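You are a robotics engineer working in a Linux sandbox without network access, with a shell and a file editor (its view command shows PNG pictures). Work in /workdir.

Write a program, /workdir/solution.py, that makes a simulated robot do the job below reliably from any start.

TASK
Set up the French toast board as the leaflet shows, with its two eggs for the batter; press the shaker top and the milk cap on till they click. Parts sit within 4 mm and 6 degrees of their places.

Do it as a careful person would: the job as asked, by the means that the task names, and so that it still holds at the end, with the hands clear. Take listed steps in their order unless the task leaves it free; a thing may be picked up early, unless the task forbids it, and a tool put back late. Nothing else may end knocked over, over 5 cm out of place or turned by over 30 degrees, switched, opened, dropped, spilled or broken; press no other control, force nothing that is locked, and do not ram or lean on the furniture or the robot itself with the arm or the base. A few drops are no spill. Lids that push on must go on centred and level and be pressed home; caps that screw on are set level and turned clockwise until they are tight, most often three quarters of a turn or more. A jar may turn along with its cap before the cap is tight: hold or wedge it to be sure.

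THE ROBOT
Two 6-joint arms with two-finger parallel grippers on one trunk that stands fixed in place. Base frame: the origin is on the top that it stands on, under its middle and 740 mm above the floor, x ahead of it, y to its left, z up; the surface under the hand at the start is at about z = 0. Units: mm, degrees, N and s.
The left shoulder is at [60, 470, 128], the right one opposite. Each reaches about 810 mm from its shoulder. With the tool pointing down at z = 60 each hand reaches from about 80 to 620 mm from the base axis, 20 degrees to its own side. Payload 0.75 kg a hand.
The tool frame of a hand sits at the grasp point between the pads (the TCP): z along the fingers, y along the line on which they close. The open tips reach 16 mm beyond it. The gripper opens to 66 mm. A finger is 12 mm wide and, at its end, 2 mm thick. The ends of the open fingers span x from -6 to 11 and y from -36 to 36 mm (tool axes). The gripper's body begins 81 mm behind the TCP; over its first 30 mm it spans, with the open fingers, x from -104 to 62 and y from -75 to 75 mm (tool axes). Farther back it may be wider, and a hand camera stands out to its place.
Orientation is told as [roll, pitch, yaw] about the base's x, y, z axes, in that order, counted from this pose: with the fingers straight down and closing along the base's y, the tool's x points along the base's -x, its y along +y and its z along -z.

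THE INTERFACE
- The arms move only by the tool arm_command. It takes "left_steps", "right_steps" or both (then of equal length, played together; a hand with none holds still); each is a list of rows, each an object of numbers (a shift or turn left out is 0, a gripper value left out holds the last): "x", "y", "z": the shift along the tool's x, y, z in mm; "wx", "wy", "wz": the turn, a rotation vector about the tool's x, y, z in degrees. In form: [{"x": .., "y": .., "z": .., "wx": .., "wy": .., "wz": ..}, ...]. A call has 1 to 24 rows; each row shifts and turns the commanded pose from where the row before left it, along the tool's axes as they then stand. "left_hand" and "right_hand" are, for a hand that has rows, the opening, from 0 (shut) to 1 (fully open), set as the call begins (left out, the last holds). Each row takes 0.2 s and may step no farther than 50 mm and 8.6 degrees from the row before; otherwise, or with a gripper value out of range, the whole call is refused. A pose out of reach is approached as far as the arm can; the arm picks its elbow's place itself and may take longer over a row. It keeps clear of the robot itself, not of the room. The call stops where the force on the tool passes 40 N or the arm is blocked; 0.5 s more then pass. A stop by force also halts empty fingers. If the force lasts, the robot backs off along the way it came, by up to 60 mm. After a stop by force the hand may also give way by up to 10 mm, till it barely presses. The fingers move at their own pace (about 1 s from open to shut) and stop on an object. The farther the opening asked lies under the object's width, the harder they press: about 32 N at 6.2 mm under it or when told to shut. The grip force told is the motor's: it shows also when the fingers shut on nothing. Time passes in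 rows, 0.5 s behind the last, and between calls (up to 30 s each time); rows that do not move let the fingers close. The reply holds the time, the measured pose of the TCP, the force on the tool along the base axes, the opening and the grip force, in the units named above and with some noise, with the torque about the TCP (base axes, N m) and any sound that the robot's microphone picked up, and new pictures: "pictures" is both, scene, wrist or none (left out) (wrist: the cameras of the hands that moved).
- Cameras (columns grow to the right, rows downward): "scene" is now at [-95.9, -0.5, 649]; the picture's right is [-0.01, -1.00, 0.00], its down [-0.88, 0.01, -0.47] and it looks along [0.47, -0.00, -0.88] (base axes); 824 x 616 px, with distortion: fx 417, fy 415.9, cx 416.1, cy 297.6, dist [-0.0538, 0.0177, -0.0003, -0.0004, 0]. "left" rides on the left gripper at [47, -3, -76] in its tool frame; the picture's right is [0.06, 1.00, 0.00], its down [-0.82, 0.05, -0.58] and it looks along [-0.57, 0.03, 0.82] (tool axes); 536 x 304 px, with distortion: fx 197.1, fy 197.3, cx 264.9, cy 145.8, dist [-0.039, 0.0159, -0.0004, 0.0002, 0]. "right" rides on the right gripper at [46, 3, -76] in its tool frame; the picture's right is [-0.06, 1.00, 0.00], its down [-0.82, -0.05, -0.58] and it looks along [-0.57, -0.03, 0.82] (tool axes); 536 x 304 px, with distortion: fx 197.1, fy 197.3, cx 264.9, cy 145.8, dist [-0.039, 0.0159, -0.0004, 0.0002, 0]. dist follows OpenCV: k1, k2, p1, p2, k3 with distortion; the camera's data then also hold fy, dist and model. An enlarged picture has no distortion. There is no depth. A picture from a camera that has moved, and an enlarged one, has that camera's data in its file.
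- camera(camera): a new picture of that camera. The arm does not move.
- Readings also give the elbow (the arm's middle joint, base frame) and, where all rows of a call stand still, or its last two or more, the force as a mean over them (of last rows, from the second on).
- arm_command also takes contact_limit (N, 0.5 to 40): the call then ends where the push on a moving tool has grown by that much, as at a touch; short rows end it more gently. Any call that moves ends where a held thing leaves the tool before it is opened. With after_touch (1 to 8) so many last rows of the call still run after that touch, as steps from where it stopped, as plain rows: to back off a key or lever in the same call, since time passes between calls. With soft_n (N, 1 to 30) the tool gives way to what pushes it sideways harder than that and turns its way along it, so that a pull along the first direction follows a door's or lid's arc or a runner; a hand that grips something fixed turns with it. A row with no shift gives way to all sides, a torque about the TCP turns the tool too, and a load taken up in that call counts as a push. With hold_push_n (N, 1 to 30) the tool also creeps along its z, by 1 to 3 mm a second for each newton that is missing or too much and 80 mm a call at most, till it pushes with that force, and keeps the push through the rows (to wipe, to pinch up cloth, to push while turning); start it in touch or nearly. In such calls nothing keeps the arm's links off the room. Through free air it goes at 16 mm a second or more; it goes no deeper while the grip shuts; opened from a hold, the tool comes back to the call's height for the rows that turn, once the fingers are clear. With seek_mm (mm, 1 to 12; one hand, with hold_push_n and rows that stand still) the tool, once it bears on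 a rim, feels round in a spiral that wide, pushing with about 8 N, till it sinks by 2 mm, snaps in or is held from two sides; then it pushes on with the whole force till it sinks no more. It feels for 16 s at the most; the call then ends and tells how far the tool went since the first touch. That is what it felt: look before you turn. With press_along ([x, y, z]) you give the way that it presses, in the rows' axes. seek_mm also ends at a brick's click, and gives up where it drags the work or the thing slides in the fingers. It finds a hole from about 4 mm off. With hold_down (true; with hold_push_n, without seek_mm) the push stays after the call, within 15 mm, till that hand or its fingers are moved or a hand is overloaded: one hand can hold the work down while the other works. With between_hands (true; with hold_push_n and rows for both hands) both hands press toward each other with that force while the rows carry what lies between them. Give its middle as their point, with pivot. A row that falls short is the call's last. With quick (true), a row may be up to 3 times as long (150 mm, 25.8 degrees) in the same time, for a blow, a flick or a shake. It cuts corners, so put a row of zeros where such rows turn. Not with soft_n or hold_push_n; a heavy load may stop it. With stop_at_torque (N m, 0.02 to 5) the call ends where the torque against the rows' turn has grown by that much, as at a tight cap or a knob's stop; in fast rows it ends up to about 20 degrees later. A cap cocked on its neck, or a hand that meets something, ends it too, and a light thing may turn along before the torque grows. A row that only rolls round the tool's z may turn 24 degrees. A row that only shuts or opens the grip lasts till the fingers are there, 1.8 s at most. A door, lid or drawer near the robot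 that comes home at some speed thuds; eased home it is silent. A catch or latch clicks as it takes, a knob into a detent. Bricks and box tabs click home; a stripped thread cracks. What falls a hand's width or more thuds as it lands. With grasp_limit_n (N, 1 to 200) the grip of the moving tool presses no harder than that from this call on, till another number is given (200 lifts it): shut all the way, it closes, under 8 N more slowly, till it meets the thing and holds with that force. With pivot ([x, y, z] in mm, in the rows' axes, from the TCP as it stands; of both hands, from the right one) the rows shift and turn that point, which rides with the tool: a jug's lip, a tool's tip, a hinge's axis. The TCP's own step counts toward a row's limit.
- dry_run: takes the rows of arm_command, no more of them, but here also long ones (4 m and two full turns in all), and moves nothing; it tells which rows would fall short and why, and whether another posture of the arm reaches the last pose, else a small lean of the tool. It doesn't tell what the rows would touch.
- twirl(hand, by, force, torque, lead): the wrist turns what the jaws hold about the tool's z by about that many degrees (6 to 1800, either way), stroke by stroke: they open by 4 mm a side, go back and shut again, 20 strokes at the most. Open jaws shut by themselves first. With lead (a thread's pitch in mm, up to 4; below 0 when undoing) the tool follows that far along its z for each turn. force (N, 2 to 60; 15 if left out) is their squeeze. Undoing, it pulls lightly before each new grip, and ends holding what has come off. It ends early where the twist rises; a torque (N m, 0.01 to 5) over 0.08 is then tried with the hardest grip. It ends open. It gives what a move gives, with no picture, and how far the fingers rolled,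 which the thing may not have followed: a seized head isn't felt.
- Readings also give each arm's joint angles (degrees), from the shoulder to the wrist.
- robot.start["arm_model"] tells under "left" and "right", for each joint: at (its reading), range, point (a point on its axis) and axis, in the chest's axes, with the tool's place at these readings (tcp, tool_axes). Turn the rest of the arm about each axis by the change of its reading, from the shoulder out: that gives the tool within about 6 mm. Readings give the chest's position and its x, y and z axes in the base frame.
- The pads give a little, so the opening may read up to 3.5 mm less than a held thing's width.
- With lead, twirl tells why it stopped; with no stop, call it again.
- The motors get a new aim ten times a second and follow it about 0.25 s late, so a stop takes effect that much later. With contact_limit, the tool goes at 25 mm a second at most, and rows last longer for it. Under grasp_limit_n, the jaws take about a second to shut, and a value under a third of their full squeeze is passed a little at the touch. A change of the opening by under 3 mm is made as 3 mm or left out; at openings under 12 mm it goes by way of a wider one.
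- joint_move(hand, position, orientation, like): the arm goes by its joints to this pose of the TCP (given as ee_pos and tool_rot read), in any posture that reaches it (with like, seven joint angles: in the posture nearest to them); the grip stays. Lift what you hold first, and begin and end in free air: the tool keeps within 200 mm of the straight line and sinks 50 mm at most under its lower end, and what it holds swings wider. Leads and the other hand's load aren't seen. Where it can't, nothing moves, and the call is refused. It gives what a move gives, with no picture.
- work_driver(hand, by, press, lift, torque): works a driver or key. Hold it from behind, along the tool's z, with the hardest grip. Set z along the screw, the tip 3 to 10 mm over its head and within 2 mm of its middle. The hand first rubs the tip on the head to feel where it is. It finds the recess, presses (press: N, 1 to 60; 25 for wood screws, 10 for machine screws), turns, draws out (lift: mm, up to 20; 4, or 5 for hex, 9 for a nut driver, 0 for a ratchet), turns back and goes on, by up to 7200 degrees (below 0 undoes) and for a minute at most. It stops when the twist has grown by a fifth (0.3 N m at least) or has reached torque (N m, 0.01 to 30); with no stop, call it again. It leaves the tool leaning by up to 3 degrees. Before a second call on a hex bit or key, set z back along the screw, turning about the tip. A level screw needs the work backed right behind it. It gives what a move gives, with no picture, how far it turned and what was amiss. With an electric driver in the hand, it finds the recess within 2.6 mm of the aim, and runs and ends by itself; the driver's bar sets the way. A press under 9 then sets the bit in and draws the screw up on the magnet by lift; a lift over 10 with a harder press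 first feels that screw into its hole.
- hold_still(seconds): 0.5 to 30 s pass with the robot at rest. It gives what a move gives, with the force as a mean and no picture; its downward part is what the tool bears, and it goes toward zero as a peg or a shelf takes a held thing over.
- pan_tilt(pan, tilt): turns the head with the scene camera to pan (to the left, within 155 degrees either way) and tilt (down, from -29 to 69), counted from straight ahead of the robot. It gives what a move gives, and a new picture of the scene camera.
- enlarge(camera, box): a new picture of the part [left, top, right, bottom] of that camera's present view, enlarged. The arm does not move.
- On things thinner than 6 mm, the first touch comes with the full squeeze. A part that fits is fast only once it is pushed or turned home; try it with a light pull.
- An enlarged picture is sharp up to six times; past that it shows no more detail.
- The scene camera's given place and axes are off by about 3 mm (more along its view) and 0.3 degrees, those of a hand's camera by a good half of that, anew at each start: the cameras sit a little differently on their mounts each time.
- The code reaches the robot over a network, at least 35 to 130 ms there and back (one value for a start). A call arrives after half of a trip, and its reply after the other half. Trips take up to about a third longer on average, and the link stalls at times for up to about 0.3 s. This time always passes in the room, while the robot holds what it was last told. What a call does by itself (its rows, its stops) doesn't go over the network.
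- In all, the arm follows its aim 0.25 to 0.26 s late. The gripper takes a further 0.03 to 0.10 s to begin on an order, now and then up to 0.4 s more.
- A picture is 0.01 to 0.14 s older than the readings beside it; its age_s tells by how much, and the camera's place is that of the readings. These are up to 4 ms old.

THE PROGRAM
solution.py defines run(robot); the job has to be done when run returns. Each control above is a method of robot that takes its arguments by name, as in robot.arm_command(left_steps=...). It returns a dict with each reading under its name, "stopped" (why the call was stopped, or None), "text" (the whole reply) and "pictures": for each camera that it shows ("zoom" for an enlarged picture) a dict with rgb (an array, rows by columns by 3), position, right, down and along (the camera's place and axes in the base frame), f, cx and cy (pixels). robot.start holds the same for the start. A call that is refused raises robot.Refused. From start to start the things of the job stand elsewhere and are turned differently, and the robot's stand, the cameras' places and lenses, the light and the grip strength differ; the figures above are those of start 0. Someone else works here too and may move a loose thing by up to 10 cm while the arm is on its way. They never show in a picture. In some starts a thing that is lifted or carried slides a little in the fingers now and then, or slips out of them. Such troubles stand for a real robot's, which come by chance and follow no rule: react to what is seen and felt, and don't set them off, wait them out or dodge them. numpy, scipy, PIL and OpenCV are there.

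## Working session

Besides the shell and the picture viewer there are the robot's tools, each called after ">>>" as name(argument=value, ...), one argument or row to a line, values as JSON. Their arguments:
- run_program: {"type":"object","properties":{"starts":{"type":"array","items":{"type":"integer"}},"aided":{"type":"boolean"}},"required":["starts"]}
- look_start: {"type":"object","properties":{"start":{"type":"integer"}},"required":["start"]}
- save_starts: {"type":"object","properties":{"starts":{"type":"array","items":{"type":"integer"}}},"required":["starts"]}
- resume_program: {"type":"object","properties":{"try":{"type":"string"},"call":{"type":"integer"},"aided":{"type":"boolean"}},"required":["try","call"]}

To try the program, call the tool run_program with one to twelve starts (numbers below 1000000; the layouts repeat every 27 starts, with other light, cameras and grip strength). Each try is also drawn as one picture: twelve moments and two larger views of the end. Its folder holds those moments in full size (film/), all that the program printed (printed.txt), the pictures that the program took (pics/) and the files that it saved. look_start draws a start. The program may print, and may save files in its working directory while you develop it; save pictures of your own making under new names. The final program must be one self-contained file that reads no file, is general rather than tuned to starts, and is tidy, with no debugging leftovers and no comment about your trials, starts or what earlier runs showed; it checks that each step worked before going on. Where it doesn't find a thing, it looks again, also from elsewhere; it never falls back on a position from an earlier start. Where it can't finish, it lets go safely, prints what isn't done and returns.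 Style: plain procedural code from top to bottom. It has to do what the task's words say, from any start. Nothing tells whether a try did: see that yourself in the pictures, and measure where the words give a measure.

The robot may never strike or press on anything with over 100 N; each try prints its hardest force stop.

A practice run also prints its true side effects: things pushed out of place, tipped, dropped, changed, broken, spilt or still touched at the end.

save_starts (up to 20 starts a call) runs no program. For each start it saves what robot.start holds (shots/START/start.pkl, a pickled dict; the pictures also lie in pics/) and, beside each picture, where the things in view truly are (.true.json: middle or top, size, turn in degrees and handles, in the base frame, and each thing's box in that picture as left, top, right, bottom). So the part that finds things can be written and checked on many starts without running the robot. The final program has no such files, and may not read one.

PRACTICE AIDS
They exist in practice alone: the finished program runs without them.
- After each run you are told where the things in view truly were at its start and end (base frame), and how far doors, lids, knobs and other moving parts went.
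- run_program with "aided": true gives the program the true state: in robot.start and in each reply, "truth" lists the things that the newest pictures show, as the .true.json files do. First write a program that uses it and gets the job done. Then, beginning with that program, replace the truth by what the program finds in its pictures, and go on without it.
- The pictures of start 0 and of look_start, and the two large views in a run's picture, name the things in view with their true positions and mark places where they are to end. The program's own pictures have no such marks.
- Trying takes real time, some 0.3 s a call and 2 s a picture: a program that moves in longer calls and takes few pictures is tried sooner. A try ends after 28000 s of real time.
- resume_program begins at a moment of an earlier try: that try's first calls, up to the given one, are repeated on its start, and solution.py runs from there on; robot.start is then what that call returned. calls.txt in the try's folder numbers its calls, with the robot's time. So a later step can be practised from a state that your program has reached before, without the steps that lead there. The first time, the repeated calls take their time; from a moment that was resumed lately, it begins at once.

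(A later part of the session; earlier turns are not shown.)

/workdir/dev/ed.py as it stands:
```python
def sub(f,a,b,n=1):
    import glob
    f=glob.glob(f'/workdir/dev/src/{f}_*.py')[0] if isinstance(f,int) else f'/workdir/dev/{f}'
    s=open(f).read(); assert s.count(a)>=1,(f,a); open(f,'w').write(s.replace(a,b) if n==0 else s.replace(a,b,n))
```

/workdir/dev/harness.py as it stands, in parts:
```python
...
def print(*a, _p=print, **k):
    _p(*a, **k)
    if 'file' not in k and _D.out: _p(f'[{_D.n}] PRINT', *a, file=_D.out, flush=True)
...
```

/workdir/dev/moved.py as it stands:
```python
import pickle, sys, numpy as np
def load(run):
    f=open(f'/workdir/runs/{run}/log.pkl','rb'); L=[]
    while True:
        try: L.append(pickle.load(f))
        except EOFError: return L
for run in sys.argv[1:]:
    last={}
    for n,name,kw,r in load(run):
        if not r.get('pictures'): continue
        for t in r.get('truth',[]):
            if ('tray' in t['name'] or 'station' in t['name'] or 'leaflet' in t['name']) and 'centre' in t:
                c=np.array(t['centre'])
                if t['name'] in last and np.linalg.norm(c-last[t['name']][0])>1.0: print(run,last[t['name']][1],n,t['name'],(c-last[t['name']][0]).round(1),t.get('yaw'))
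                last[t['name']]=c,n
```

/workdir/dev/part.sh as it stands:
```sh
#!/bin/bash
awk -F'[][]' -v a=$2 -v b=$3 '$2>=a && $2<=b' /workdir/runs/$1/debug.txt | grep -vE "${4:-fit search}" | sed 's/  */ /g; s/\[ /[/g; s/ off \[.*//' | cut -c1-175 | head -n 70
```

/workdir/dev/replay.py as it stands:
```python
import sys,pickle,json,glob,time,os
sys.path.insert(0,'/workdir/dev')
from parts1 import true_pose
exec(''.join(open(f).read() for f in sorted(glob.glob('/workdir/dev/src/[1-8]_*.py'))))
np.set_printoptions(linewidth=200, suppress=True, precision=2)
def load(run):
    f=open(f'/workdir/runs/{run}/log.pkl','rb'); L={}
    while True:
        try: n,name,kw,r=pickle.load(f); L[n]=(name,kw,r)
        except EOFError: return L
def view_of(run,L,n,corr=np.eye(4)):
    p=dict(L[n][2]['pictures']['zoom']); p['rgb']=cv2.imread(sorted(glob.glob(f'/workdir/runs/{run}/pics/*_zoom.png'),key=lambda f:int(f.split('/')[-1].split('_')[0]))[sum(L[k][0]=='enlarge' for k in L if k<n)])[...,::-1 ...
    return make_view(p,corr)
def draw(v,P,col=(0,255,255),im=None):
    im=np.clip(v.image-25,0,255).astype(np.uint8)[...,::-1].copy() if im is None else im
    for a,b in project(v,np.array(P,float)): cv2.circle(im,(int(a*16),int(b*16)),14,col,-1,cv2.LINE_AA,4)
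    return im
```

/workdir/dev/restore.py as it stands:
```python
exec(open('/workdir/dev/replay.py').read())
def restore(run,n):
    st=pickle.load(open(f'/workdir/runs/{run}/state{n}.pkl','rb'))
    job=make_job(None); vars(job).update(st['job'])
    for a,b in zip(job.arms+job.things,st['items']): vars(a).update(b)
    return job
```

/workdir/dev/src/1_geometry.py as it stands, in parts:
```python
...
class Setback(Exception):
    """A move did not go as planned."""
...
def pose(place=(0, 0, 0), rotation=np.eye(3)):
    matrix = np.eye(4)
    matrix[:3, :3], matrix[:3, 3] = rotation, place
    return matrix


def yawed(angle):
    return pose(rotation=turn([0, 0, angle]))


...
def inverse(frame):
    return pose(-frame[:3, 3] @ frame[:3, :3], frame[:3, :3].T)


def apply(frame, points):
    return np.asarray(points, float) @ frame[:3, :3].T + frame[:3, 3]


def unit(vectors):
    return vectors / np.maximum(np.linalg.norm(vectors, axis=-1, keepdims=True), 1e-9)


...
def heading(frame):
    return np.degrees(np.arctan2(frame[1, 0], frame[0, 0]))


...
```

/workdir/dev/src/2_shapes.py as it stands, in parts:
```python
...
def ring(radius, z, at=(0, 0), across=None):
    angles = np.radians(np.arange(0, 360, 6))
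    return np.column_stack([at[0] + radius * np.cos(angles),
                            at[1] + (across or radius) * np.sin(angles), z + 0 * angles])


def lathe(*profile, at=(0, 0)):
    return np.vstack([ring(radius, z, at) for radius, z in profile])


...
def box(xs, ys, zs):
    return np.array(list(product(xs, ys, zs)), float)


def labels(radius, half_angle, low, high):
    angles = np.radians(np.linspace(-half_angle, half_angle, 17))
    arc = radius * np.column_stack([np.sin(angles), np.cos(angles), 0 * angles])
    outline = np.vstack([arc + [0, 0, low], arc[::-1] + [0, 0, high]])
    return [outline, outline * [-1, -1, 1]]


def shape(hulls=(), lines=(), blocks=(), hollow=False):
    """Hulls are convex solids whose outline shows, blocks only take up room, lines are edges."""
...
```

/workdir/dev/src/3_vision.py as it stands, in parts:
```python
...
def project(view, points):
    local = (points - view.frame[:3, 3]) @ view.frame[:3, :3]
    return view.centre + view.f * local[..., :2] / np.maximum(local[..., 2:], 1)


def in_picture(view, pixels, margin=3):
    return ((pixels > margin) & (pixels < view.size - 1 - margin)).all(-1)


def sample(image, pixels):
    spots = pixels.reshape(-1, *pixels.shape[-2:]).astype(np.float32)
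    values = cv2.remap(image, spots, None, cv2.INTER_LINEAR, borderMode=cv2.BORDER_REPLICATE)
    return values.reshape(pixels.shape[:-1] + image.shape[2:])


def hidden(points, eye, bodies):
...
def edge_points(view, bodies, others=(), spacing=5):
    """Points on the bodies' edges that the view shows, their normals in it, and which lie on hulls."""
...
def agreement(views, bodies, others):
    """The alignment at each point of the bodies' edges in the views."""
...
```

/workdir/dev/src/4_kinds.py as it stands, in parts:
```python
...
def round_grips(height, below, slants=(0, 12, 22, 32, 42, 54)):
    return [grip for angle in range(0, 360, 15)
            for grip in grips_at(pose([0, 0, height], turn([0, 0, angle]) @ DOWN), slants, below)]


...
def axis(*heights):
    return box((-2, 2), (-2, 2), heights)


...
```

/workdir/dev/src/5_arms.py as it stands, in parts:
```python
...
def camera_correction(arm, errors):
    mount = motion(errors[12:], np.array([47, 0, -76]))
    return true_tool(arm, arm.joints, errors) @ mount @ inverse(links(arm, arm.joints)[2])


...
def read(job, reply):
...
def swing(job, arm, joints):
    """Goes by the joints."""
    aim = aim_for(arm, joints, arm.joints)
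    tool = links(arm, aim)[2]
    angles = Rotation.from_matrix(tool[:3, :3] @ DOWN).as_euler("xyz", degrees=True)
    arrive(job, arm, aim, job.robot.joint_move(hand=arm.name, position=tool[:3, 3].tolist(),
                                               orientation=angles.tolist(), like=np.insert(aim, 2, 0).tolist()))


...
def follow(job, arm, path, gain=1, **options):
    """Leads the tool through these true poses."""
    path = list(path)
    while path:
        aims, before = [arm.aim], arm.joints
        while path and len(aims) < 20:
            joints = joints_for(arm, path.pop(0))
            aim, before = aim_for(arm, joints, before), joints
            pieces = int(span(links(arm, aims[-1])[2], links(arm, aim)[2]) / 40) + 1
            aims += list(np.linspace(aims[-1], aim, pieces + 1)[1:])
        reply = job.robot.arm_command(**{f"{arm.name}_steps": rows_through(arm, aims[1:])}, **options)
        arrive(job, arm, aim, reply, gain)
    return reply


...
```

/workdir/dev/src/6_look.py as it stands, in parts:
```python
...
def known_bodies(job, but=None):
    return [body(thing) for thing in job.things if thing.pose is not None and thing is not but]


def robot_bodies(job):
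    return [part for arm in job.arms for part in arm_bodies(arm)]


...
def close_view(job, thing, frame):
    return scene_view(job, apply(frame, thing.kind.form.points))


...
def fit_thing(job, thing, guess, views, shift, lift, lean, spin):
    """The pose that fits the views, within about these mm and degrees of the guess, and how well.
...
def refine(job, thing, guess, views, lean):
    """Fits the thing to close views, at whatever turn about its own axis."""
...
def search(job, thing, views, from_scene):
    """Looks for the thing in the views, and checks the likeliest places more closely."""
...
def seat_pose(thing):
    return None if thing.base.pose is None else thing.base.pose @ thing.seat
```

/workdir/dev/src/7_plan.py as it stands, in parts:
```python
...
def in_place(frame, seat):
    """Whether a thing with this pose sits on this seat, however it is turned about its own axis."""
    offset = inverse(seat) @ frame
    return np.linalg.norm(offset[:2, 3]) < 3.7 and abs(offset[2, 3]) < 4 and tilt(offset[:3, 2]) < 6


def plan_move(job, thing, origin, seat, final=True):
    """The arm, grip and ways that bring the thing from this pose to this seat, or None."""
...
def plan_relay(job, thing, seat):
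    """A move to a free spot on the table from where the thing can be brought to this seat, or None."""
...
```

View /workdir/dev/a.png

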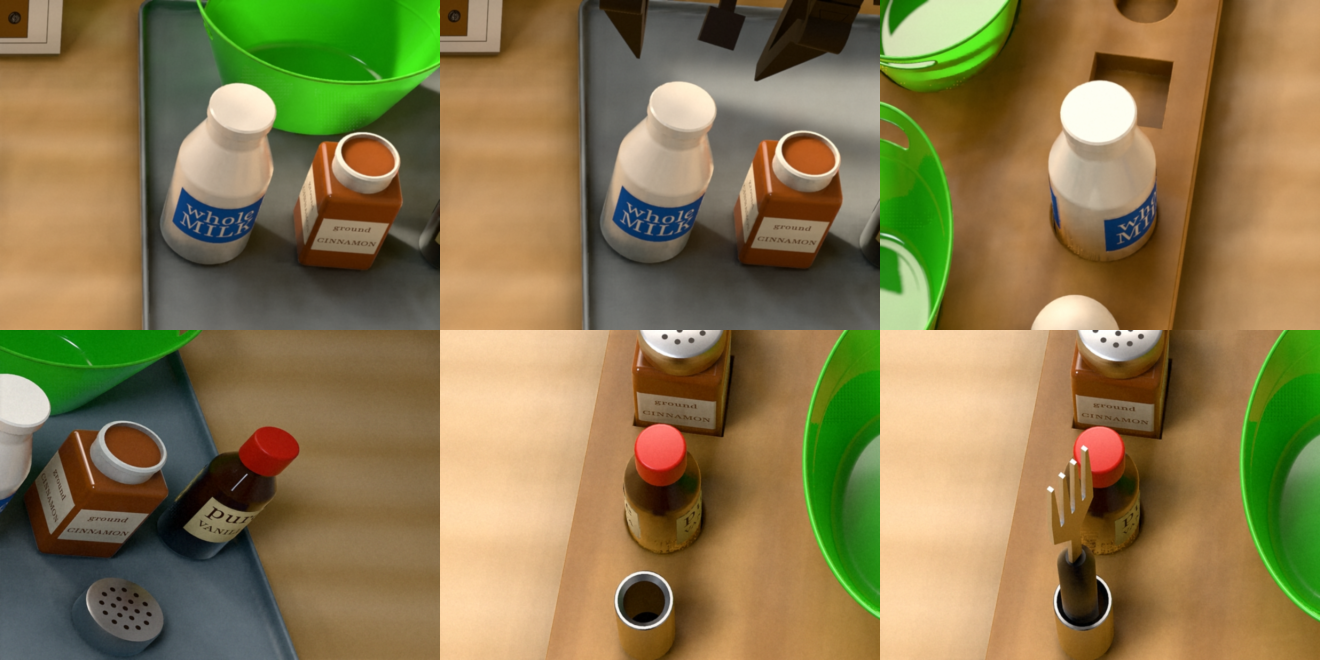

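```bash
cd /workdir/dev; cat > t.py <<'EOF'
exec(open('/workdir/dev/restore.py').read())
c=[]
for run in ('023_start2','023_start5','023_start8','022_start18','023_start16','023_start15','022_start12'):
    L=load(run)
    for n,(name,kw,r) in L.items():
        if name=='enlarge' and kw['camera']!='scene':
            p=r['pictures']['zoom']; d=unit(np.array([20,0,180])-p['position'])
            if abs(p['position'][1])>90: c.append((d@p['along'],run,n))
c.sort(reverse=True); print(c[:8]); ims=[]; used=set()
for _,run,n in c:
    if run in used: continue
    used.add(run); L=load(run); v=view_of(run,L,n)
    im=draw(v,[[45,0,z] for z in range(0,400,10)]); im=draw(v,[[0,0,z] for z in range(0,400,10)],(0,0,255),im)
    ims.append(cv2.resize(im,(616,350)))
    if len(ims)==4: break
cv2.imwrite('a.png',np.vstack([np.hstack(ims[:2]),np.hstack(ims[2:])]))
EOF
rm -f a.png; python t.py
```

```text
[(np.float64(0.8816398866906434), '022_start12', 754), (np.float64(0.8785899215635351), '022_start12', 759), (np.float64(0.8761011820747518), '023_start2', 624), (np.float64(0.8646572193982974), '023_start2', 590), (np.float64(0.8644714751485774), '022_start12', 762), (np.float64(0.8394783679645156), '022_start18', 42), (np.float64(0.8328245094861424), '023_start2', 595), (np.float64(0.797662948788333), '023_start8', 41)]
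```

View /workdir/dev/a.png

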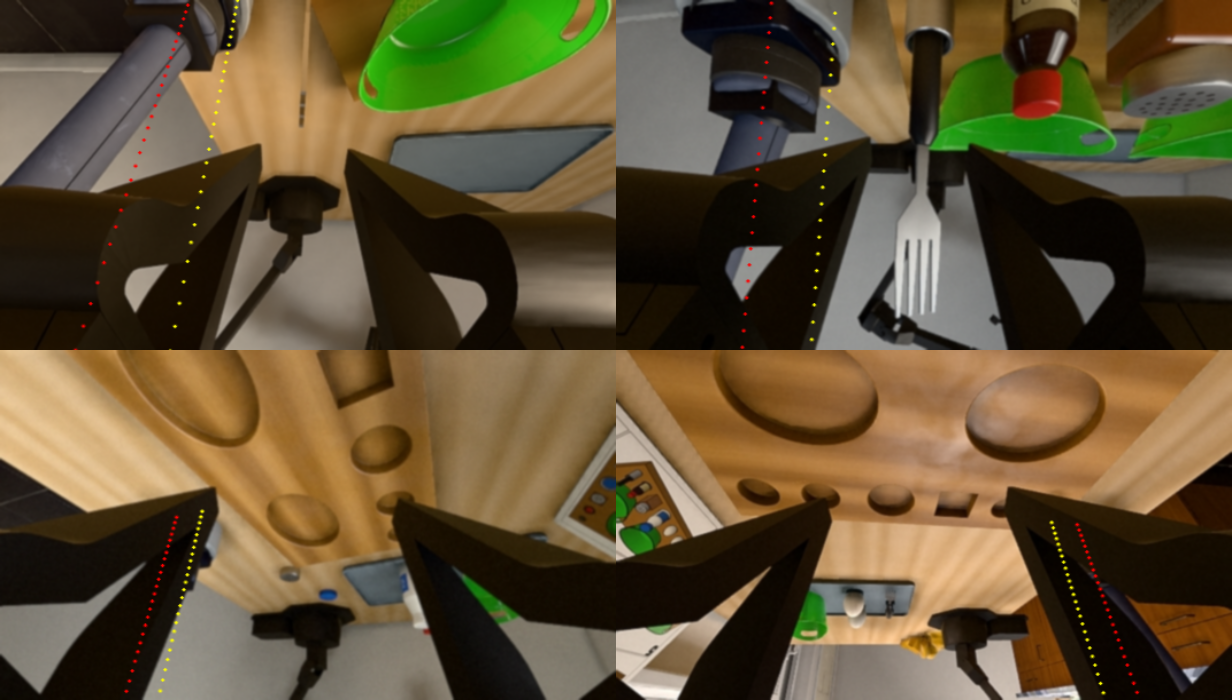

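```bash
cd /workdir/dev; cat > t.py <<'EOF'
exec(open('/workdir/dev/restore.py').read())
M=shape([lathe((62,0),(62,35)),lathe((50,35),(50,105)),np.vstack([ring(34,100,(-8,0)),ring(34,480,(-140,0))])])
ims=[]
for run,n in (('022_start12',754),('023_start2',624),('023_start2',590)):
    L=load(run); job=restore(run,max(k for k in (int(f.split('state')[-1][:-4]) for f in glob.glob(f'/workdir/runs/{run}/state*.pkl')) if k<n)); read(job,L[n-1][2]); arm=job.arms[L[n][1]['camera']=='right']
    v=view_of(run,L,n,camera_correction(arm,arm.errors))
    ims.append(cv2.resize(draw(v,edge_points(v,[(M,np.eye(4))])[0]),(616,350)))
v=view_of(run,L,[n for n in L if L[n][0]=='enlarge'][1]); ims.append(cv2.resize(draw(v,edge_points(v,[(M,np.eye(4))])[0]),(616,350)))
cv2.imwrite('a.png',np.vstack([np.hstack(ims[:2]),np.hstack(ims[2:])]))
EOF
rm -f a.png; python t.py
```

```text
(no output)
```

View /workdir/dev/a.png

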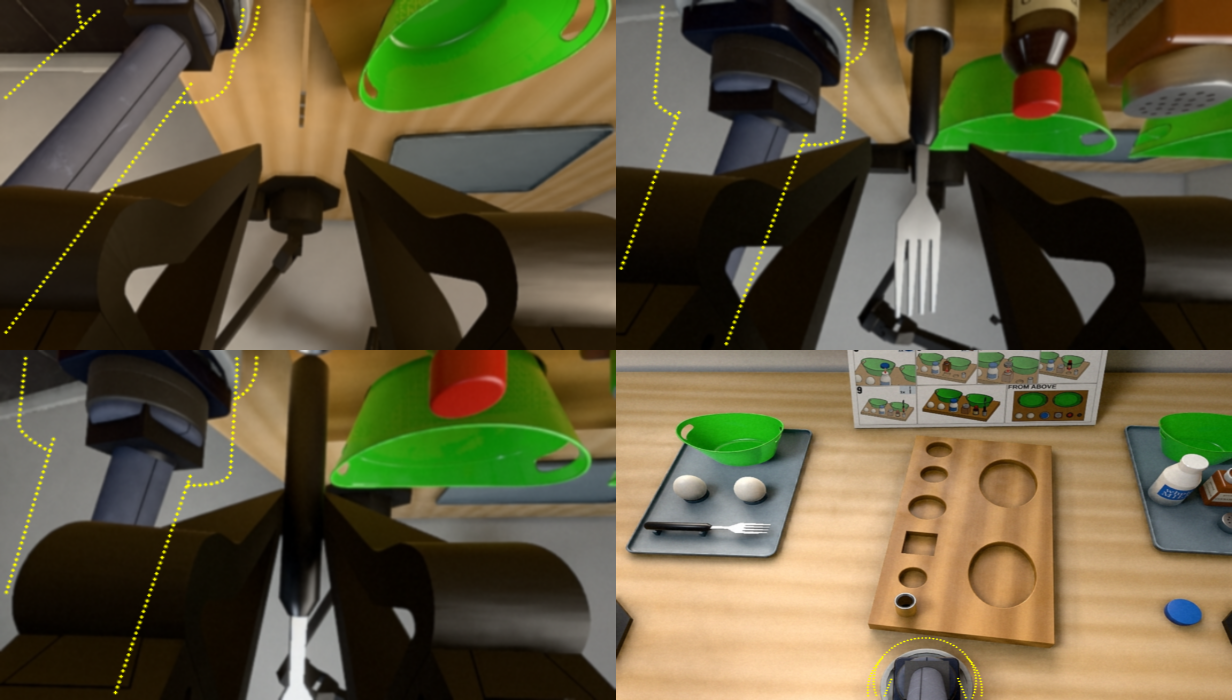

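```bash
cd /workdir/dev; cat > e.py <<'EOF'
from ed import sub
sub(7,'''MAST = shape(blocks=[lathe((48, 0), (48, 45), at=(45, 0)), box((-200, 75), (-32, 32), (0, 900))])''',
'''MAST = shape(blocks=[lathe((62, 0), (62, 35)), lathe((50, 35), (50, 105)),
                     np.vstack([ring(34, 100, (-8, 0)), ring(34, 650, (-130, 0))])])''')
sub(4,'''def kind(form, colours, period, holds=(), squeeze=200, spins=True, rests=((0, 0),), falls=()):''',
'''def kind(form, colours, period, holds=(), squeeze=200, spins=True, rests=((0, 0),), falls=(), belt=None):''')
sub(4,'''falls further tilts that it may have after a slip."""''','''falls further tilts that it may have after a slip.
    The belt of a bottle runs round it through its labels."""''')
sub(4,'''rests=rests, falls=falls)''','''rests=rests, falls=falls, belt=belt)''')
sub(4,'''[(22, round_grips(82, 10))]),''','''[(22, round_grips(82, 10))],
                    belt=lathe((17.1, 22.5), (17.1, 43))),''')
sub(4,'''[(35, round_grips(106, 12))]),''','''[(35, round_grips(106, 12))],
                 belt=lathe((26, 27), (26, 53))),''')
sub(4,'''(0, 12, 22, 32), 12)]),''','''(0, 12, 22, 32, 42, 52), 12)]),''')
sub(6,'''def best_turned(job, thing, frame, views):
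    others = known_bodies(job, thing) + robot_bodies(job)
    return max((frame @ yawed(angle) for angle in range(0, thing.kind.period or 1, 3)),
               key=lambda turned: agreement(views, [(thing.kind.form, turned)], others).sum())
''','''def label_contrast(view, sort, frame, others):
    """How much the labels of a bottle with this pose differ from the bare wall between them."""
    points = apply(frame, sort.belt)
    pixels, sight = project(view, points), unit(view.frame[:3, 3] - points)
    facing = (unit(sort.belt * [1, 1, 0]) @ frame[:3, :3].T * sight).sum(1)
    shown = (facing > 0.15) & in_picture(view, pixels) & ~hidden(points, view.frame[:3, 3], others)
    printed = np.abs(unit(sort.belt[shown, :2])[:, 1]) > 0.5
    if printed.all() or not printed.any():
        return 0
    tones = np.log(sample(view.image, pixels))[shown]
    return printed.var() * shown.sum() * np.sum((tones[printed].mean(0) - tones[~printed].mean(0)) ** 2)


def best_turned(job, thing, frame, views):
    sort, others = thing.kind, known_bodies(job, thing) + robot_bodies(job)
    frames = [frame @ yawed(angle) for angle in range(0, sort.period or 1, 3)]
    if sort.belt is None:
        return max(frames, key=lambda turned: agreement(views, [(sort.form, turned)], others).sum())
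    return max(frames, key=lambda turned: sum(label_contrast(view, sort, turned, others) for view in views))
''')
sub(6,'''def refine(job, thing, guess, views, lean):
    """Fits the thing to close views, at whatever turn about its own axis."""''','''def refine(job, thing, guess, views, lean, any_turn):
    """Fits the thing to close views, if so wished at whatever turn about its own axis."""''')
sub(6,'''views) if thing.kind.holds else fit.pose''','''views) if any_turn else fit.pose''')
sub(6,'''fit = refine(job, thing, guess, close, thing.lean)''','''fit = refine(job, thing, guess, close, thing.lean, bool(sort.holds))''')
sub(6,'''    for guess, lean in ((seat_pose(thing) if thing.tried else None, 1), (before, thing.lean)):
        if guess is not None and like < sure:
            fit = refine(job, thing, guess, [close_view(job, thing, guess), *thing.glimpses], lean)
''','''    for guess, lean in ((before, thing.lean), (seat_pose(thing) if thing.tried else None, 1)):
        if guess is not None and like < sure:
            close = [close_view(job, thing, guess), *thing.glimpses]
            fit = refine(job, thing, guess, close, lean, guess is not before)
''')
sub(7,'''def move_options(job, thing, origin, seat, grips, cloud, maps):
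    """The arms, grips and turns at the seat that can be had, the easiest and best turned first."""
    sort, options = thing.kind, []
''','''def misturn(sort, angle):
    """By how much a thing that is turned by this angle differs in its turn from one that isn't."""
    return min(angle % sort.period, -angle % sort.period) if sort.period else 0


def move_options(job, thing, origin, seat, grips, cloud, maps):
    """The arms, grips and turns at the seat that can be had, the easiest and best turned first."""
    sort, options = thing.kind, []
    worst = max(misturn(sort, heading(inverse(seat) @ origin)) - 10, 0) if in_place(origin, seat) else 90
    yaws = [yaw for yaw in range(0, 360, 15 if sort.spins else sort.period) if misturn(sort, yaw) <= worst]
''')
sub(7,'''for yaw in range(0, 360, 15 if sort.spins else sort.period) if first < np.inf else ():''','''for yaw in yaws if first < np.inf else ():''')
sub(7,'''                wrong = min(yaw % sort.period, -yaw % sort.period) if sort.period else 0
''','''                wrong = misturn(sort, yaw)
''')
sub(8,'''    period, spin = part.kind.period, heading(inverse(seat_pose(part)) @ part.pose)
    wrong = abs((spin + period / 2) % period - period / 2) if period else 0
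''','''    wrong = misturn(part.kind, heading(inverse(seat_pose(part)) @ part.pose))
''')
sub(8,'''    plan = plan_move(job, thing, thing.pose, seat) or plan_relay(job, thing, seat)
    if plan is None:
        thing.pose = None
''','''    plan = plan_move(job, thing, thing.pose, seat)
    if plan is None and in_place(thing.pose, seat):
        raise Setback(f"there is no way to turn the {thing.name} in its place")
    plan = plan or plan_relay(job, thing, seat)
    if plan is None:
        thing.pose = None
''')
EOF
python e.py; cat > t.py <<'EOF'
exec(open('/workdir/dev/restore.py').read())
import re
for run in sorted(os.path.basename(p) for p in glob.glob('/workdir/runs/02[23]_*')):
    L=load(run); states=sorted(int(f.split('state')[-1][:-4]) for f in glob.glob(f'/workdir/runs/{run}/state*.pkl')); out=[]
    for nm in ('milk','vanilla'):
      for what in ('search','measure'):
        m=[l for l in open(f'/workdir/runs/{run}/debug.txt') if f'fit {what} {nm}' in l]
        job=restore(run,states[0] if what=='search' else states[-1]); th=[p for p in job.parts if p.name==nm][0]
        l=max(m,key=lambda l:float(re.search(r'share ([\d.]+)',l)[1])) if what=='search' else m[-1]
        n=int(l[1:l.index(']')]); ty=float(re.findall(r'yaw ([-\d.]+)',l)[-1])
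        v=view_of(run,L,n,job.level); e=lambda T:round((heading(T)-ty+90)%180-90)
        T=best_turned(job,th,th.pose@yawed(31),[v]); out.append((e(th.pose),e(T),e(fit_thing(job,th,T,[v],2.5,1,0.2,3).pose)))
    print(run,out)
EOF
python t.py
```

```text
022_start0 [(0, 4, 0), (1, 2, 1), (0, 4, 1), (0, -56, -56)]
022_start12 [(0, 4, 0), (0, 4, 1), (1, 5, 1), (0, -56, -57)]
022_start13 [(0, 4, 0), (1, -1, 0), (1, 5, 5), (1, 68, 68)]
022_start18 [(0, 4, 0), (1, -4, -2), (1, 5, 2), (-1, 66, 66)]
022_start20 [(0, 4, 0), (0, 4, 0), (1, -4, -4), (0, -2, 0)]
022_start9 [(-1, 3, -1), (-2, 2, 1), (0, 4, 0), (0, 1, 1)]
023_start1 [(0, 4, 0), (1, -4, -3), (1, 5, 1), (0, 4, 4)]
023_start10 [(0, 4, 0), (0, -5, -3), (1, 5, 2), (1, 62, 61)]
023_start11 [(0, 4, 0), (1, -1, 0), (0, 4, 1), (1, 5, 4)]
023_start15 [(0, 4, 0), (-1, 3, 0), (1, 5, 1), (-1, 3, 0)]
023_start16 [(0, 4, 0), (1, 2, 1), (1, 5, 1), (0, -29, -29)]
023_start19 [(-1, 3, -1), (1, -4, 0), (0, 1, 0), (0, 1, 1)]
023_start2 [(0, 1, 0), (0, 4, 0), (1, 5, 1), (87, 1, -2)]
023_start23 [(-1, 3, 0), (-1, 0, -1), (0, -5, -6), (0, -5, -5)]
023_start4 [(21, 4, 0), (17, 3, 0), (1, -1, 0), (1, -10, -10)]
023_start5 [(-1, 3, -1), (0, 1, 0), (0, 4, 1), (1, -46, -46)]
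023_start6 [(0, 4, 0), (1, -1, 1), (1, 5, 1), (0, 4, 4)]
023_start8 [(0, 4, 0), (0, 4, 1), (1, -1, 1), (0, -56, -57)]
```

```bash
cd /workdir/dev; python moved.py 023_start{1,2,4,5,6,8,10,11,15,16,19,23} | head; for r in 6 8; do grep -n "PRINT" ../runs/023_start$r/debug.txt | cut -c1-100; done; n=$(grep "cap is not in the hand" ../runs/023_start6/debug.txt | sed 's/\].*//; s/\[//'); ./part.sh 023_start6 $((n-22)) $((n+45)) "fit search| cal " | head -50
```

```text
023_start16 456 467 milk and spice tray [2. 3. 0.] -91.0
99:[113] PRINT Setback: the tub is not where it was
299:[347] PRINT Setback: the cap is not in the hand as it should be
616:[720] PRINT The board is set up.
207:[236] PRINT Setback: it found no way there; nothing moved
272:[316] PRINT Setback: the fingers haven't closed on the cap alone
547:[645] PRINT Setback: the fork is not where it was
587:[691] PRINT The board is set up.
[326] PLAN cap right gap 63 tilt 22 q [67. 1. 137. 19. 58. 35.] -> [63. 39. 51. 18. 79. 117.] 1.8s total 678s pics 111
[327] fingers (63,) gap 62.8 force 0.0
[331] fit spot cap 2 share 0.96/0.95 n 246 d [-0.1 0. 0.1 0. 0.1 0. ] [84.4 -247.3 -0.1] yaw 0.2 tilt 0.2 | e-t [-0.6 1.7 0.1] yaw 171.0 tilt 0 z 0.0
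[332] go 2 miss [-0.3 -1.9 -0.4 -0.6 0.1 0.1] z 63.7 F [-0.4 0.5 1. ]
[333] go 2 miss [0.2 1.3 0.4 0.1 -0. -0.3] z 61.5 F [0.4 0.7 1.2]
[335] fit spot cap 1 share 1.00/1.00 n 89 d [-0. -0.3 0.8 -0. 0. -0. ] [84.4 -247.6 0.7] yaw 0.2 tilt 0.2 | e-t [-0.6 1.4 0.9] yaw 171.0 tilt 0 z 0.0
[336] go 11 miss [0.4 1. 0.2 0.2 -0.2 -0.1] z 23.1 F [0.4 1. 0.8]
[338] fit spot cap 1 share 1.00/1.00 n 122 d [0.1 -0.1 -0.2 -0. 0. 0. ] [84.5 -247.7 0.5] yaw 0.2 tilt 0.2 | e-t [-0.5 1.3 0.7] yaw 171.0 tilt 0 z 0.0
[339] go 2 miss [-1. -0. -0.2 -0.2 0.2 0.1] z 19.5 F [-1. 0.6 1.9]
[340] go 2 miss [0.2 -0. -0.2 -0.1 -0.1 0.1] z 19.5 F [1.2 2. -0.6]
[341] fingers (0, 200) gap 40.4 force 32.9
[342] go 3 part-goal [-178.4 -320.9 -96.9 0.6 0.2 74.2] F [0.9 -0.1 -2. ] gap 40.4
[344] go 24 part-goal [0.7 -0.2 29.7 0.2 -0. -0.1] F [-3.2 -5.8 -2.6] gap 40.4
[347] fit check_hold cap 2 share 0.37/0.39 n 221 d [-0.2 2.2 -1.4 0.5 0.4 0. ] [263.6 75.9 145.2] yaw -74.2 tilt 0.9 | e-t [0.6 0.8 -0.6] yaw 96.0 tilt 0 z 145.0
[347] fit check_hold cap 2 share 0.48/0.49 n 216 d [0.5 2. -2. 6.5 0.5 -0. ] [264.2 76.5 144.6] yaw -74.1 tilt 6.8 | e-t [1.3 0.8 -1.2] yaw 96.0 tilt 0 z 145.0
[347] fit check_hold cap 2 share 0.47/0.48 n 215 d [-0. 0. 0. 0.2 0.1 -0. ] [264.2 76.6 144.6] yaw -74.1 tilt 7.0 | e-t [1.2 0.8 -1.2] yaw 96.0 tilt 0 z 145.0
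[347] PRINT Setback: the cap is not in the hand as it should be
[348] go 2 part-goal [0.6 0.9 28.7 0.1 -0.2 -0.3] F [3.5 6.2 0.2] gap 40.4
[350] go 25 part-goal [-179. -320.8 -96.5 -0.1 -0.4 74.3] F [1.1 2.5 -0.4] gap 40.4
[351] go 2 part-goal [-178.4 -320.6 -96. 0.5 0.2 74. ] F [-1.4 -2.4 -0.1] gap 40.4
[352] go 2 part-goal [-178.6 -321. -99.6 0.2 -0.1 74.5] F [0.4 1.4 1.9] gap 40.4
[353] go 2 part-goal [-178.3 -321. -102. 0.3 -0.3 74.5] F [1. 0. 1.3] gap 40.4
[354] go 2 part-goal [-177.9 -320.7 -105.3 0.2 -0.1 74.1] F [-0.8 1.3 1.3] gap 40.4
[355] go 2 part-goal [-177.6 -320.2 -108.1 0.2 -0.2 74. ] F [-0.4 0.6 2. ] gap 40.4
[356] go 2 part-goal [-178.1 -320.7 -110.8 0.2 0.2 74.2] F [0.4 1.4 1.2] gap 40.4
[357] go 2 part-goal [-178.2 -321.4 -113.6 0.2 0. 74.4] F [1.4 0.7 0.6] gap 40.4
[358] go 2 part-goal [-177.9 -320.7 -115.7 0.2 0. 74.5] F [1.1 -1.4 7.7] gap 40.4
[359] go 1 part-goal [-178. -320.6 -115.7 0.3 -0. 74.4] F [0.5 1.6 0.9] gap 40.4
[359] LOWER 0.2
[360] fingers (63,) gap 63.6 force 0.0
[361] go 6 miss [-0.1 -0.2 -0.8 -0.1 -0. 0.3] z 64.2 F [-1.4 -0.2 -1.7]
[362] go 4 miss [-0.2 -0.4 -0. -0.1 0.1 0.4] z 85.0 F [-1.1 -0.3 -2.4]
[366] fit measure cap 2 share 0.97/0.97 n 288 d [-0.2 -1. -0.8 -0.1 0.1 0. ] [84.4 -248.5 -0. ] yaw 0.4 tilt 0.3 | e-t [-0.6 1.5 0.2] yaw 171.0 tilt 0 z 0.0
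[369] SURVEY boa 0.88 tra 0.86 tra 0.88 tub 0.90 tub 0.91 egg 0.96 egg 0.96 mil 0.76 cap 0.94 sha 0.85 top 0.79 van 0.69 for 0.77 tra 0.86 tra 0.88
[372] PLAN cap right gap 63 tilt 22 q [101. -2. 140. -26. 54. 129.] -> [75. 36. 57. -17. 72. 44.] 2.0s total 741s pics 122
[373] fingers (63,) gap 63.6 force 0.1
[377] fit spot cap 2 share 0.86/0.85 n 136 d [-0.2 -0.2 1.5 0. 0.1 0. ] [84.1 -248.6 1.5] yaw 0.4 tilt 0.4 | e-t [-0.8 1.4 1.7] yaw 171.0 tilt 0 z 0.0
[378] go 2 miss [-0.6 -0.4 -0.4 0.1 -0.3 0.1] z 66.8 F [-0.2 1.2 1.8]
[379] go 2 miss [-0. -0.5 0.1 -0.1 -0.1 0. ] z 64.3 F [-0.5 -0.3 1.8]
[381] fit spot cap 1 share 0.97/0.96 n 101 d [0.4 -0.1 -0.5 -0. 0.1 0. ] [84.5 -248.7 0.9] yaw 0.5 tilt 0.5 | e-t [-0.5 1.3 1.1] yaw 171.0 tilt 0 z 0.0
[382] go 11 miss [-0.1 0.6 0.1 0.1 -0.1 -0.2] z 24.8 F [-1.5 1. 1. ]
[384] fit spot cap 1 share 0.97/0.96 n 113 d [0.2 -0.1 -0.2 -0. -0. -0. ] [84.7 -248.9 0.7] yaw 0.5 tilt 0.5 | e-t [-0.3 1.1 0.9] yaw 171.0 tilt 0 z 0.0
[385] go 2 miss [0. 0.3 0.8 0.1 -0. -0.1] z 22.2 F [-0.2 0.8 1.9]
[386] fingers (0, 200) gap 40.4 force 33.0
[387] go 3 part-goal [-178.7 -322.3 -97.5 -0.4 0.5 -45.5] F [0.6 0.3 -1.6] gap 40.4
[389] go 24 part-goal [-0.2 1. 26.9 -0.1 0.1 0.2] F [-2.8 -6.6 -2.1] gap 40.2
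[392] fit check_hold cap 2 share 0.80/0.83 n 134 d [0.2 -0.8 1.1 -0.1 -0.2 0. ] [261.9 74.5 144.4] yaw 46.2 tilt 0.1 | e-t [0.9 1.5 0.6] yaw -141.0 tilt 0 z 144.0
```

```bash
cd /workdir/dev; n=$(grep "closed on the cap" ../runs/023_start8/debug.txt | sed 's/\].*//; s/\[//'); ./part.sh 023_start8 $((n-18)) $((n+14)) "fit search" | head -30;  n=$(grep "fork is not where" ../runs/023_start8/debug.txt | sed 's/\].*//; s/\[//'); ./part.sh 023_start8 $((n-18)) $((n+14)) "fit search" | head -30
```

```text
[298] fingers (63,) gap 62.7 force 0.0
[301] cal right share 0.84 n 53 d [0.4 -0.8 -0.1 -0.1 -0. 0. ]
[302] fit spot cap 2 share 0.92/0.91 n 213 d [-0.4 0.7 1.4 0.1 -0.1 -0.1] [107.2 -327.3 1.1] yaw -0.4 tilt 0.1 | e-t [-1.8 3.7 1.3] yaw 154.0 tilt 0 z 0.0
[303] go 3 miss [0.4 -0.1 -0.1 -0.1 0.2 0.2] z 65.2 F [0.1 1.4 1.9]
[304] go 2 miss [-0. 0.4 0.3 -0.1 0. -0.3] z 62.6 F [1.1 -0.1 1.1]
[306] cal right share 0.53 n 27 d [0.1 0. 0. 0. -0. 0. ]
[306] fit spot cap 1 share 1.00/1.00 n 89 d [-0.7 0.1 -0.6 -0. 0. -0. ] [106.6 -327.1 0.5] yaw -0.5 tilt 0.1 | e-t [-2.4 3.9 0.7] yaw 154.0 tilt 0 z 0.0
[307] go 11 miss [-0.4 0.2 12.4 0.1 -0. -0.4] z 35.1 F [1. 0.4 1.2]
[309] cal right share 0.00 n 0 d None
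[309] fit spot cap 1 share 1.00/1.00 n 110 d [-0.1 0.4 -0.3 -0. -0. -0. ] [106.5 -326.7 0.2] yaw -0.5 tilt 0.1 | e-t [-2.5 4.3 0.4] yaw 154.0 tilt 0 z 0.0
[310] go 2 miss [-0.6 -0.5 15.5 0.1 -0. -0.4] z 34.9 F [0. 0.6 2. ]
[311] go 2 miss [-0.7 -0.6 15.4 0.1 0.1 -0.4] z 34.8 F [1.1 -0.2 1.4]
[312] go 2 miss [-0.8 -0.7 15.4 0.1 0.1 -0.4] z 34.8 F [0.4 -0.4 1.4]
[313] go 2 miss [-1. -0.5 15.2 0.1 0.1 -0.3] z 34.6 F [0.4 -1.2 1.5]
[314] go 2 miss [-1.1 -0.6 15.1 0.1 0.1 -0.3] z 34.5 F [-0.3 0.3 0.7]
[315] go 2 miss [-1.2 -0.7 15.1 0.1 0.1 -0.3] z 34.5 F [0.7 -0.3 0.4]
[316] fingers (0, 200) gap 0.0 force 25.4
[316] PRINT Setback: the fingers haven't closed on the cap alone
[317] fingers (63,) gap 62.7 force 0.1
[318] go 6 miss [6.9 15.1 -3. 0.7 0.9 -0.4] z 76.1 F [-0.4 -1. -1.4]
[319] go 4 miss [0.4 2.1 -2.9 -0.5 1.2 0.2] z 96.3 F [0.6 -0.2 -2.4]
[321] cal right share 0.61 n 72 d [-0. -0. 0.1 -0. 0. -0. ]
[323] fit measure cap 2 share 0.96/0.94 n 257 d [0.6 -0.2 1.5 0.3 0.3 0. ] [107.1 -326.8 1.7] yaw -0.4 tilt 0.5 | e-t [-1.9 4.1 1.9] yaw 154.0 tilt 0 z 0.0
[326] SURVEY boa 0.87 tra 0.88 tra 0.89 tub 0.94 tub 0.97 egg 0.90 egg 0.93 mil 0.75 cap 0.96 sha 0.89 top 0.82 van 0.77 for 0.86 tra 0.88 tra 0.89
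[327] unreachable right [109. -326. 22.] [56. -9. 148. 14. 61. -163.]
[329] unreachable right [102. -321. 20.] [97. -4. 147. -18. 64. -26.]
[330] unreachable right [104. -324. 23.] [97. -5. 148. -18. 64. 154.]
[627] go 2 part-goal [-0.5 -1. -0.5 -0.5 0.2 -0. ] F [-0.3 1.2 4.3] gap 13.3
[628] go 1 part-goal [-0.6 -0.6 -0.6 -0.1 0.2 0.1] F [1.3 -2.8 -1.3] gap 13.3
[628] LOWER -0.6
[629] fingers (25.6,) gap 25.5 force 0.0
[630] go 6 miss [-0. -1.2 -1.9 -0.3 -0.1 -0. ] z 102.1 F [0.6 -3.4 -2.3]
[631] go 4 miss [-0.6 1.3 -0. 0.3 0.1 -0.3] z 124.0 F [-0.1 -0.3 -1.8]
[633] cal left share 0.74 n 241 d [-0. -0.3 -0.3 -0. 0. -0. ]
[635] fit measure fork 2 share 0.70/0.68 n 278 d [-0.4 -0.1 0.1 0.5 -0.5 -0.2] [105.4 -72.3 29.7] yaw 45.8 tilt 0.4 | e-t [-3.1 2.2 -0.3] yaw -134.0 tilt 0 z 30.0
[638] SURVEY boa 0.81 tra 0.89 tra 0.89 tub 0.94 tub 0.97 egg 0.90 egg 0.94 mil 0.82 cap 0.89 sha 0.71 top 0.86 van 0.62 for 0.59 tra 0.89 tra 0.89
[638] SEAT fork [0.6 0.3 -0.6 -0.5 -0.2 -135.2] False False
[640] PLAN fork right gap 32 tilt 22 q [73. -1. 100. 23. 71. 110.] -> [81. -7. 106. 6. 59. 166.] 0.7s total 1048s pics 185
[641] fingers (32,) gap 31.9 force 0.2
[644] cal right share 0.78 n 221 d [-0.8 -0.2 -0.2 -0. 0.1 0. ]
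[645] fit spot fork 2 share 0.54/0.51 n 224 d [0.2 -0. -1.2 0. -0. -0. ] [105.6 -72.3 28.6] yaw 45.8 tilt 0.5 | e-t [-2.9 2.2 -1.4] yaw -134.0 tilt 0 z 30.0
[645] PRINT Setback: the fork is not where it was
[646] fingers (32,) gap 31.9 force 0.3
[647] go 6 miss [0.2 0.1 1.8 0.4 0. -0.2] z 297.1 F [-0.6 -0.5 -2.2]
[648] go 3 miss [0.5 1.2 -2.7 -0.3 0.1 0.1] z 312.5 F [-1.1 -3.4 -2.8]
[650] cal right share 0.80 n 259 d [-0.2 -0.2 0.2 0. 0. 0. ]
[655] fit recheck fork 2 share 0.38/0.65 n 218 d [-0.3 -0. -0.2 0.7 -0.6 3.6] [106.1 -71.4 30.1] yaw -175.4 tilt 0.9 | e-t [-2.8 2.5 0.1] yaw -134.0 tilt 0 z 30.0
[655] fit recheck fork 2 share 0.62/0.57 n 214 d [-0.4 -0.5 -0. -0.5 -0. -0.8] [105.7 -72.3 30.1] yaw -134.2 tilt 0.7 | e-t [-3.3 2.4 0.1] yaw -134.0 tilt 0 z 30.0
[655] SURVEY boa 0.78 tra 0.89 tra 0.89 tub 0.94 tub 0.97 egg 0.91 egg 0.94 mil 0.82 cap 0.89 sha 0.70 top 0.86 van 0.62 for 0.00 for 0.60 tra 0.89 tra 0.89
[655] SEAT fork [0.2 0.4 -0.2 0.1 0.7 44.9] False False
[657] PLAN fork right gap 32 tilt 22 q [73. -1. 100. 22. 71. 110.] -> [81. -7. 106. 7. 59. 166.] 1.0s total 1068s pics 192
[658] fingers (32,) gap 31.9 force 0.1
```

```bash
cd /workdir/dev; cat > t.py <<'EOF'
exec(open('/workdir/dev/restore.py').read())
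import re,collections
L=load('023_start8')
for n in (296,307,310,318): print(n,L[n][0],L[n][2]['text'][:330].replace('\n',' | '))
C=collections.Counter(); ex={}
for run in sorted(os.path.basename(p) for p in glob.glob('/workdir/runs/02[23]_*')):
    L=load(run)
    for n,(name,kw,r) in L.items():
        if name in('arm_command','joint_move'):
            t=r['text'].split('time:')[0]; k=name+':'+re.sub(r'[-\d.]+','#',t).replace('\n',' ')[:200]; C[k]+=1; ex.setdefault(k,[]).append((run[4:],n))
for k,v in C.most_common(): print(v,k,ex[k][:4])
EOF
python t.py; rm -f a.png; python - <<'EOF'
import cv2,numpy as np
ims=[cv2.imread(f'/workdir/runs/{f}') for f in ('023_start6/o0347_fit.jpg','023_start8/o0645_fit.jpg')]
w=max(i.shape[1] for i in ims)
cv2.imwrite('/workdir/dev/a.png',np.vstack([np.pad(i,((0,0),(0,w-i.shape[1]),(0,0))) for i in ims]))
EOF
```

```text
296 dry_run every row is in reach
307 arm_command time: 350.2 | left_ee_pos: [197.2, 562.1, 256.0] | left_tool_rot: [4.8, 4.4, -2.1] | left_wrist_force: [-0.3, -0.7, 1.1] | left_wrist_torque: [-0.03, 0.01, 0.03] | left_finger_gap: 66.1 | left_grasp_force: 0.0 | left_joint angles: [-26.2, -35.7, 0.0, 116.5, -6.4, 100.8, -29.7] | left_elbow: [-53.9, 414.0, 406.1] | right_ee_pos: [108.4, -325.2, 35
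310 arm_command time: 352.2 | left_ee_pos: [197.2, 562.1, 256.0] | left_tool_rot: [4.8, 4.4, -2.1] | left_wrist_force: [-0.1, 0.4, 0.4] | left_wrist_torque: [0.02, 0.01, 0.04] | left_finger_gap: 66.1 | left_grasp_force: 0.0 | left_joint angles: [-26.2, -35.7, 0.0, 116.5, -6.4, 100.8, -29.7] | left_elbow: [-53.9, 414.0, 406.1] | right_ee_pos: [108.1, -325.5, 34.9
318 arm_command time: 364.3 | left_ee_pos: [197.1, 562.1, 256.0] | left_tool_rot: [4.8, 4.4, -2.1] | left_wrist_force: [0.6, 1.0, 0.9] | left_wrist_torque: [0.01, 0.02, 0.03] | left_finger_gap: 66.1 | left_grasp_force: 0.1 | left_joint angles: [-26.2, -35.8, 0.0, 116.5, -6.4, 100.8, -29.7] | left_elbow: [-53.9, 414.0, 406.1] | right_ee_pos: [127.1, -303.6, 76.3]
6751 arm_command: [('start0', 54), ('start0', 59), ('start0', 60), ('start0', 63)]
744 joint_move: [('start0', 1), ('start0', 2), ('start0', 32), ('start0', 35)]
```

View /workdir/dev/a.png

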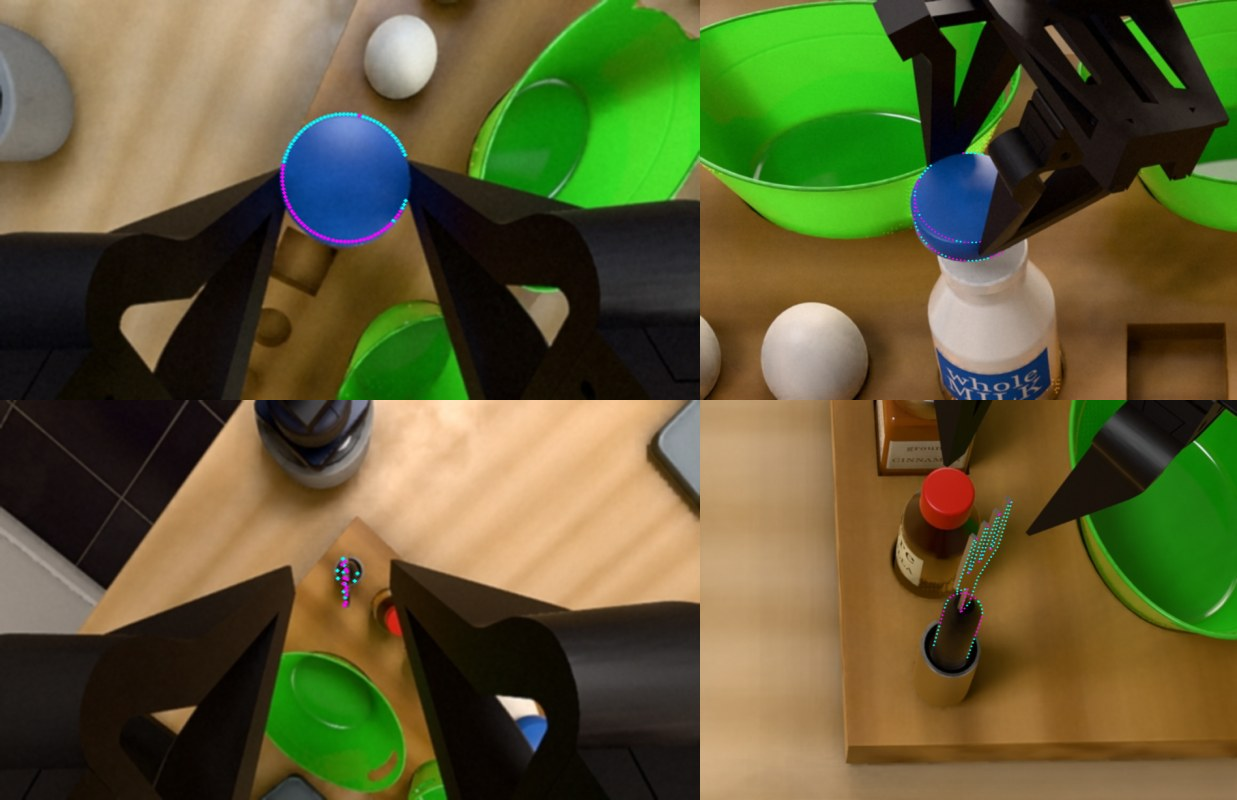

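```bash
cd /workdir/dev; cat > t.py <<'EOF'
exec(open('/workdir/dev/restore.py').read())
import re,collections
C=collections.Counter(); ex={}
for run in sorted(os.path.basename(p) for p in glob.glob('/workdir/runs/02[23]_*')):
    L=load(run)
    for n,(name,kw,r) in L.items():
        if name in('arm_command','joint_move'):
            for t in r['text'].split('\n'):
                if t.split(':')[0] in r and not t.startswith(('stopped','heard')): continue
                k=name+':'+re.sub(r'[-\d.]+','#',t)[:230]; C[k]+=1; ex.setdefault(k,[]).append((run[4:],n))
for k,v in C.most_common(14): print(v,k,ex[k][:5])
L=load('023_start8'); print([k for k in L[307][2] if k not in L[304][2]])
EOF
python t.py; grep -E "^\[34[3-7]\].* cal" ../runs/023_start6/debug.txt;  grep -E "^\[29[0-9]\].*PLAN" ../runs/023_start8/debug.txt
```

```text
36 arm_command:heard: snap [('start0', 419), ('start0', 616), ('start12', 403), ('start12', 546), ('start13', 428)]
1 arm_command:stopped in row # (left hand): the held thing left the tool; the commanded pose is now the measured one [('start20', 218)]
1 arm_command:stopped in row # (right hand): the held thing left the tool; the commanded pose is now the measured one [('start4', 521)]
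['right hand out of reach, approached as far as the arm can']
[346]   cal right share 0.90 n 237 d [-0.3 -0.6 -0.3 -0.1 -0.   0.1] off [-0.4 -0.   0.6  1.3 -0.9  2.8]
[297] PLAN cap right gap 63 tilt 22 q [ 55.  -8. 148.  14.  60.  16.] -> [48. 24. 76. 24. 84. 72.] 1.4s total 621s pics 99
```

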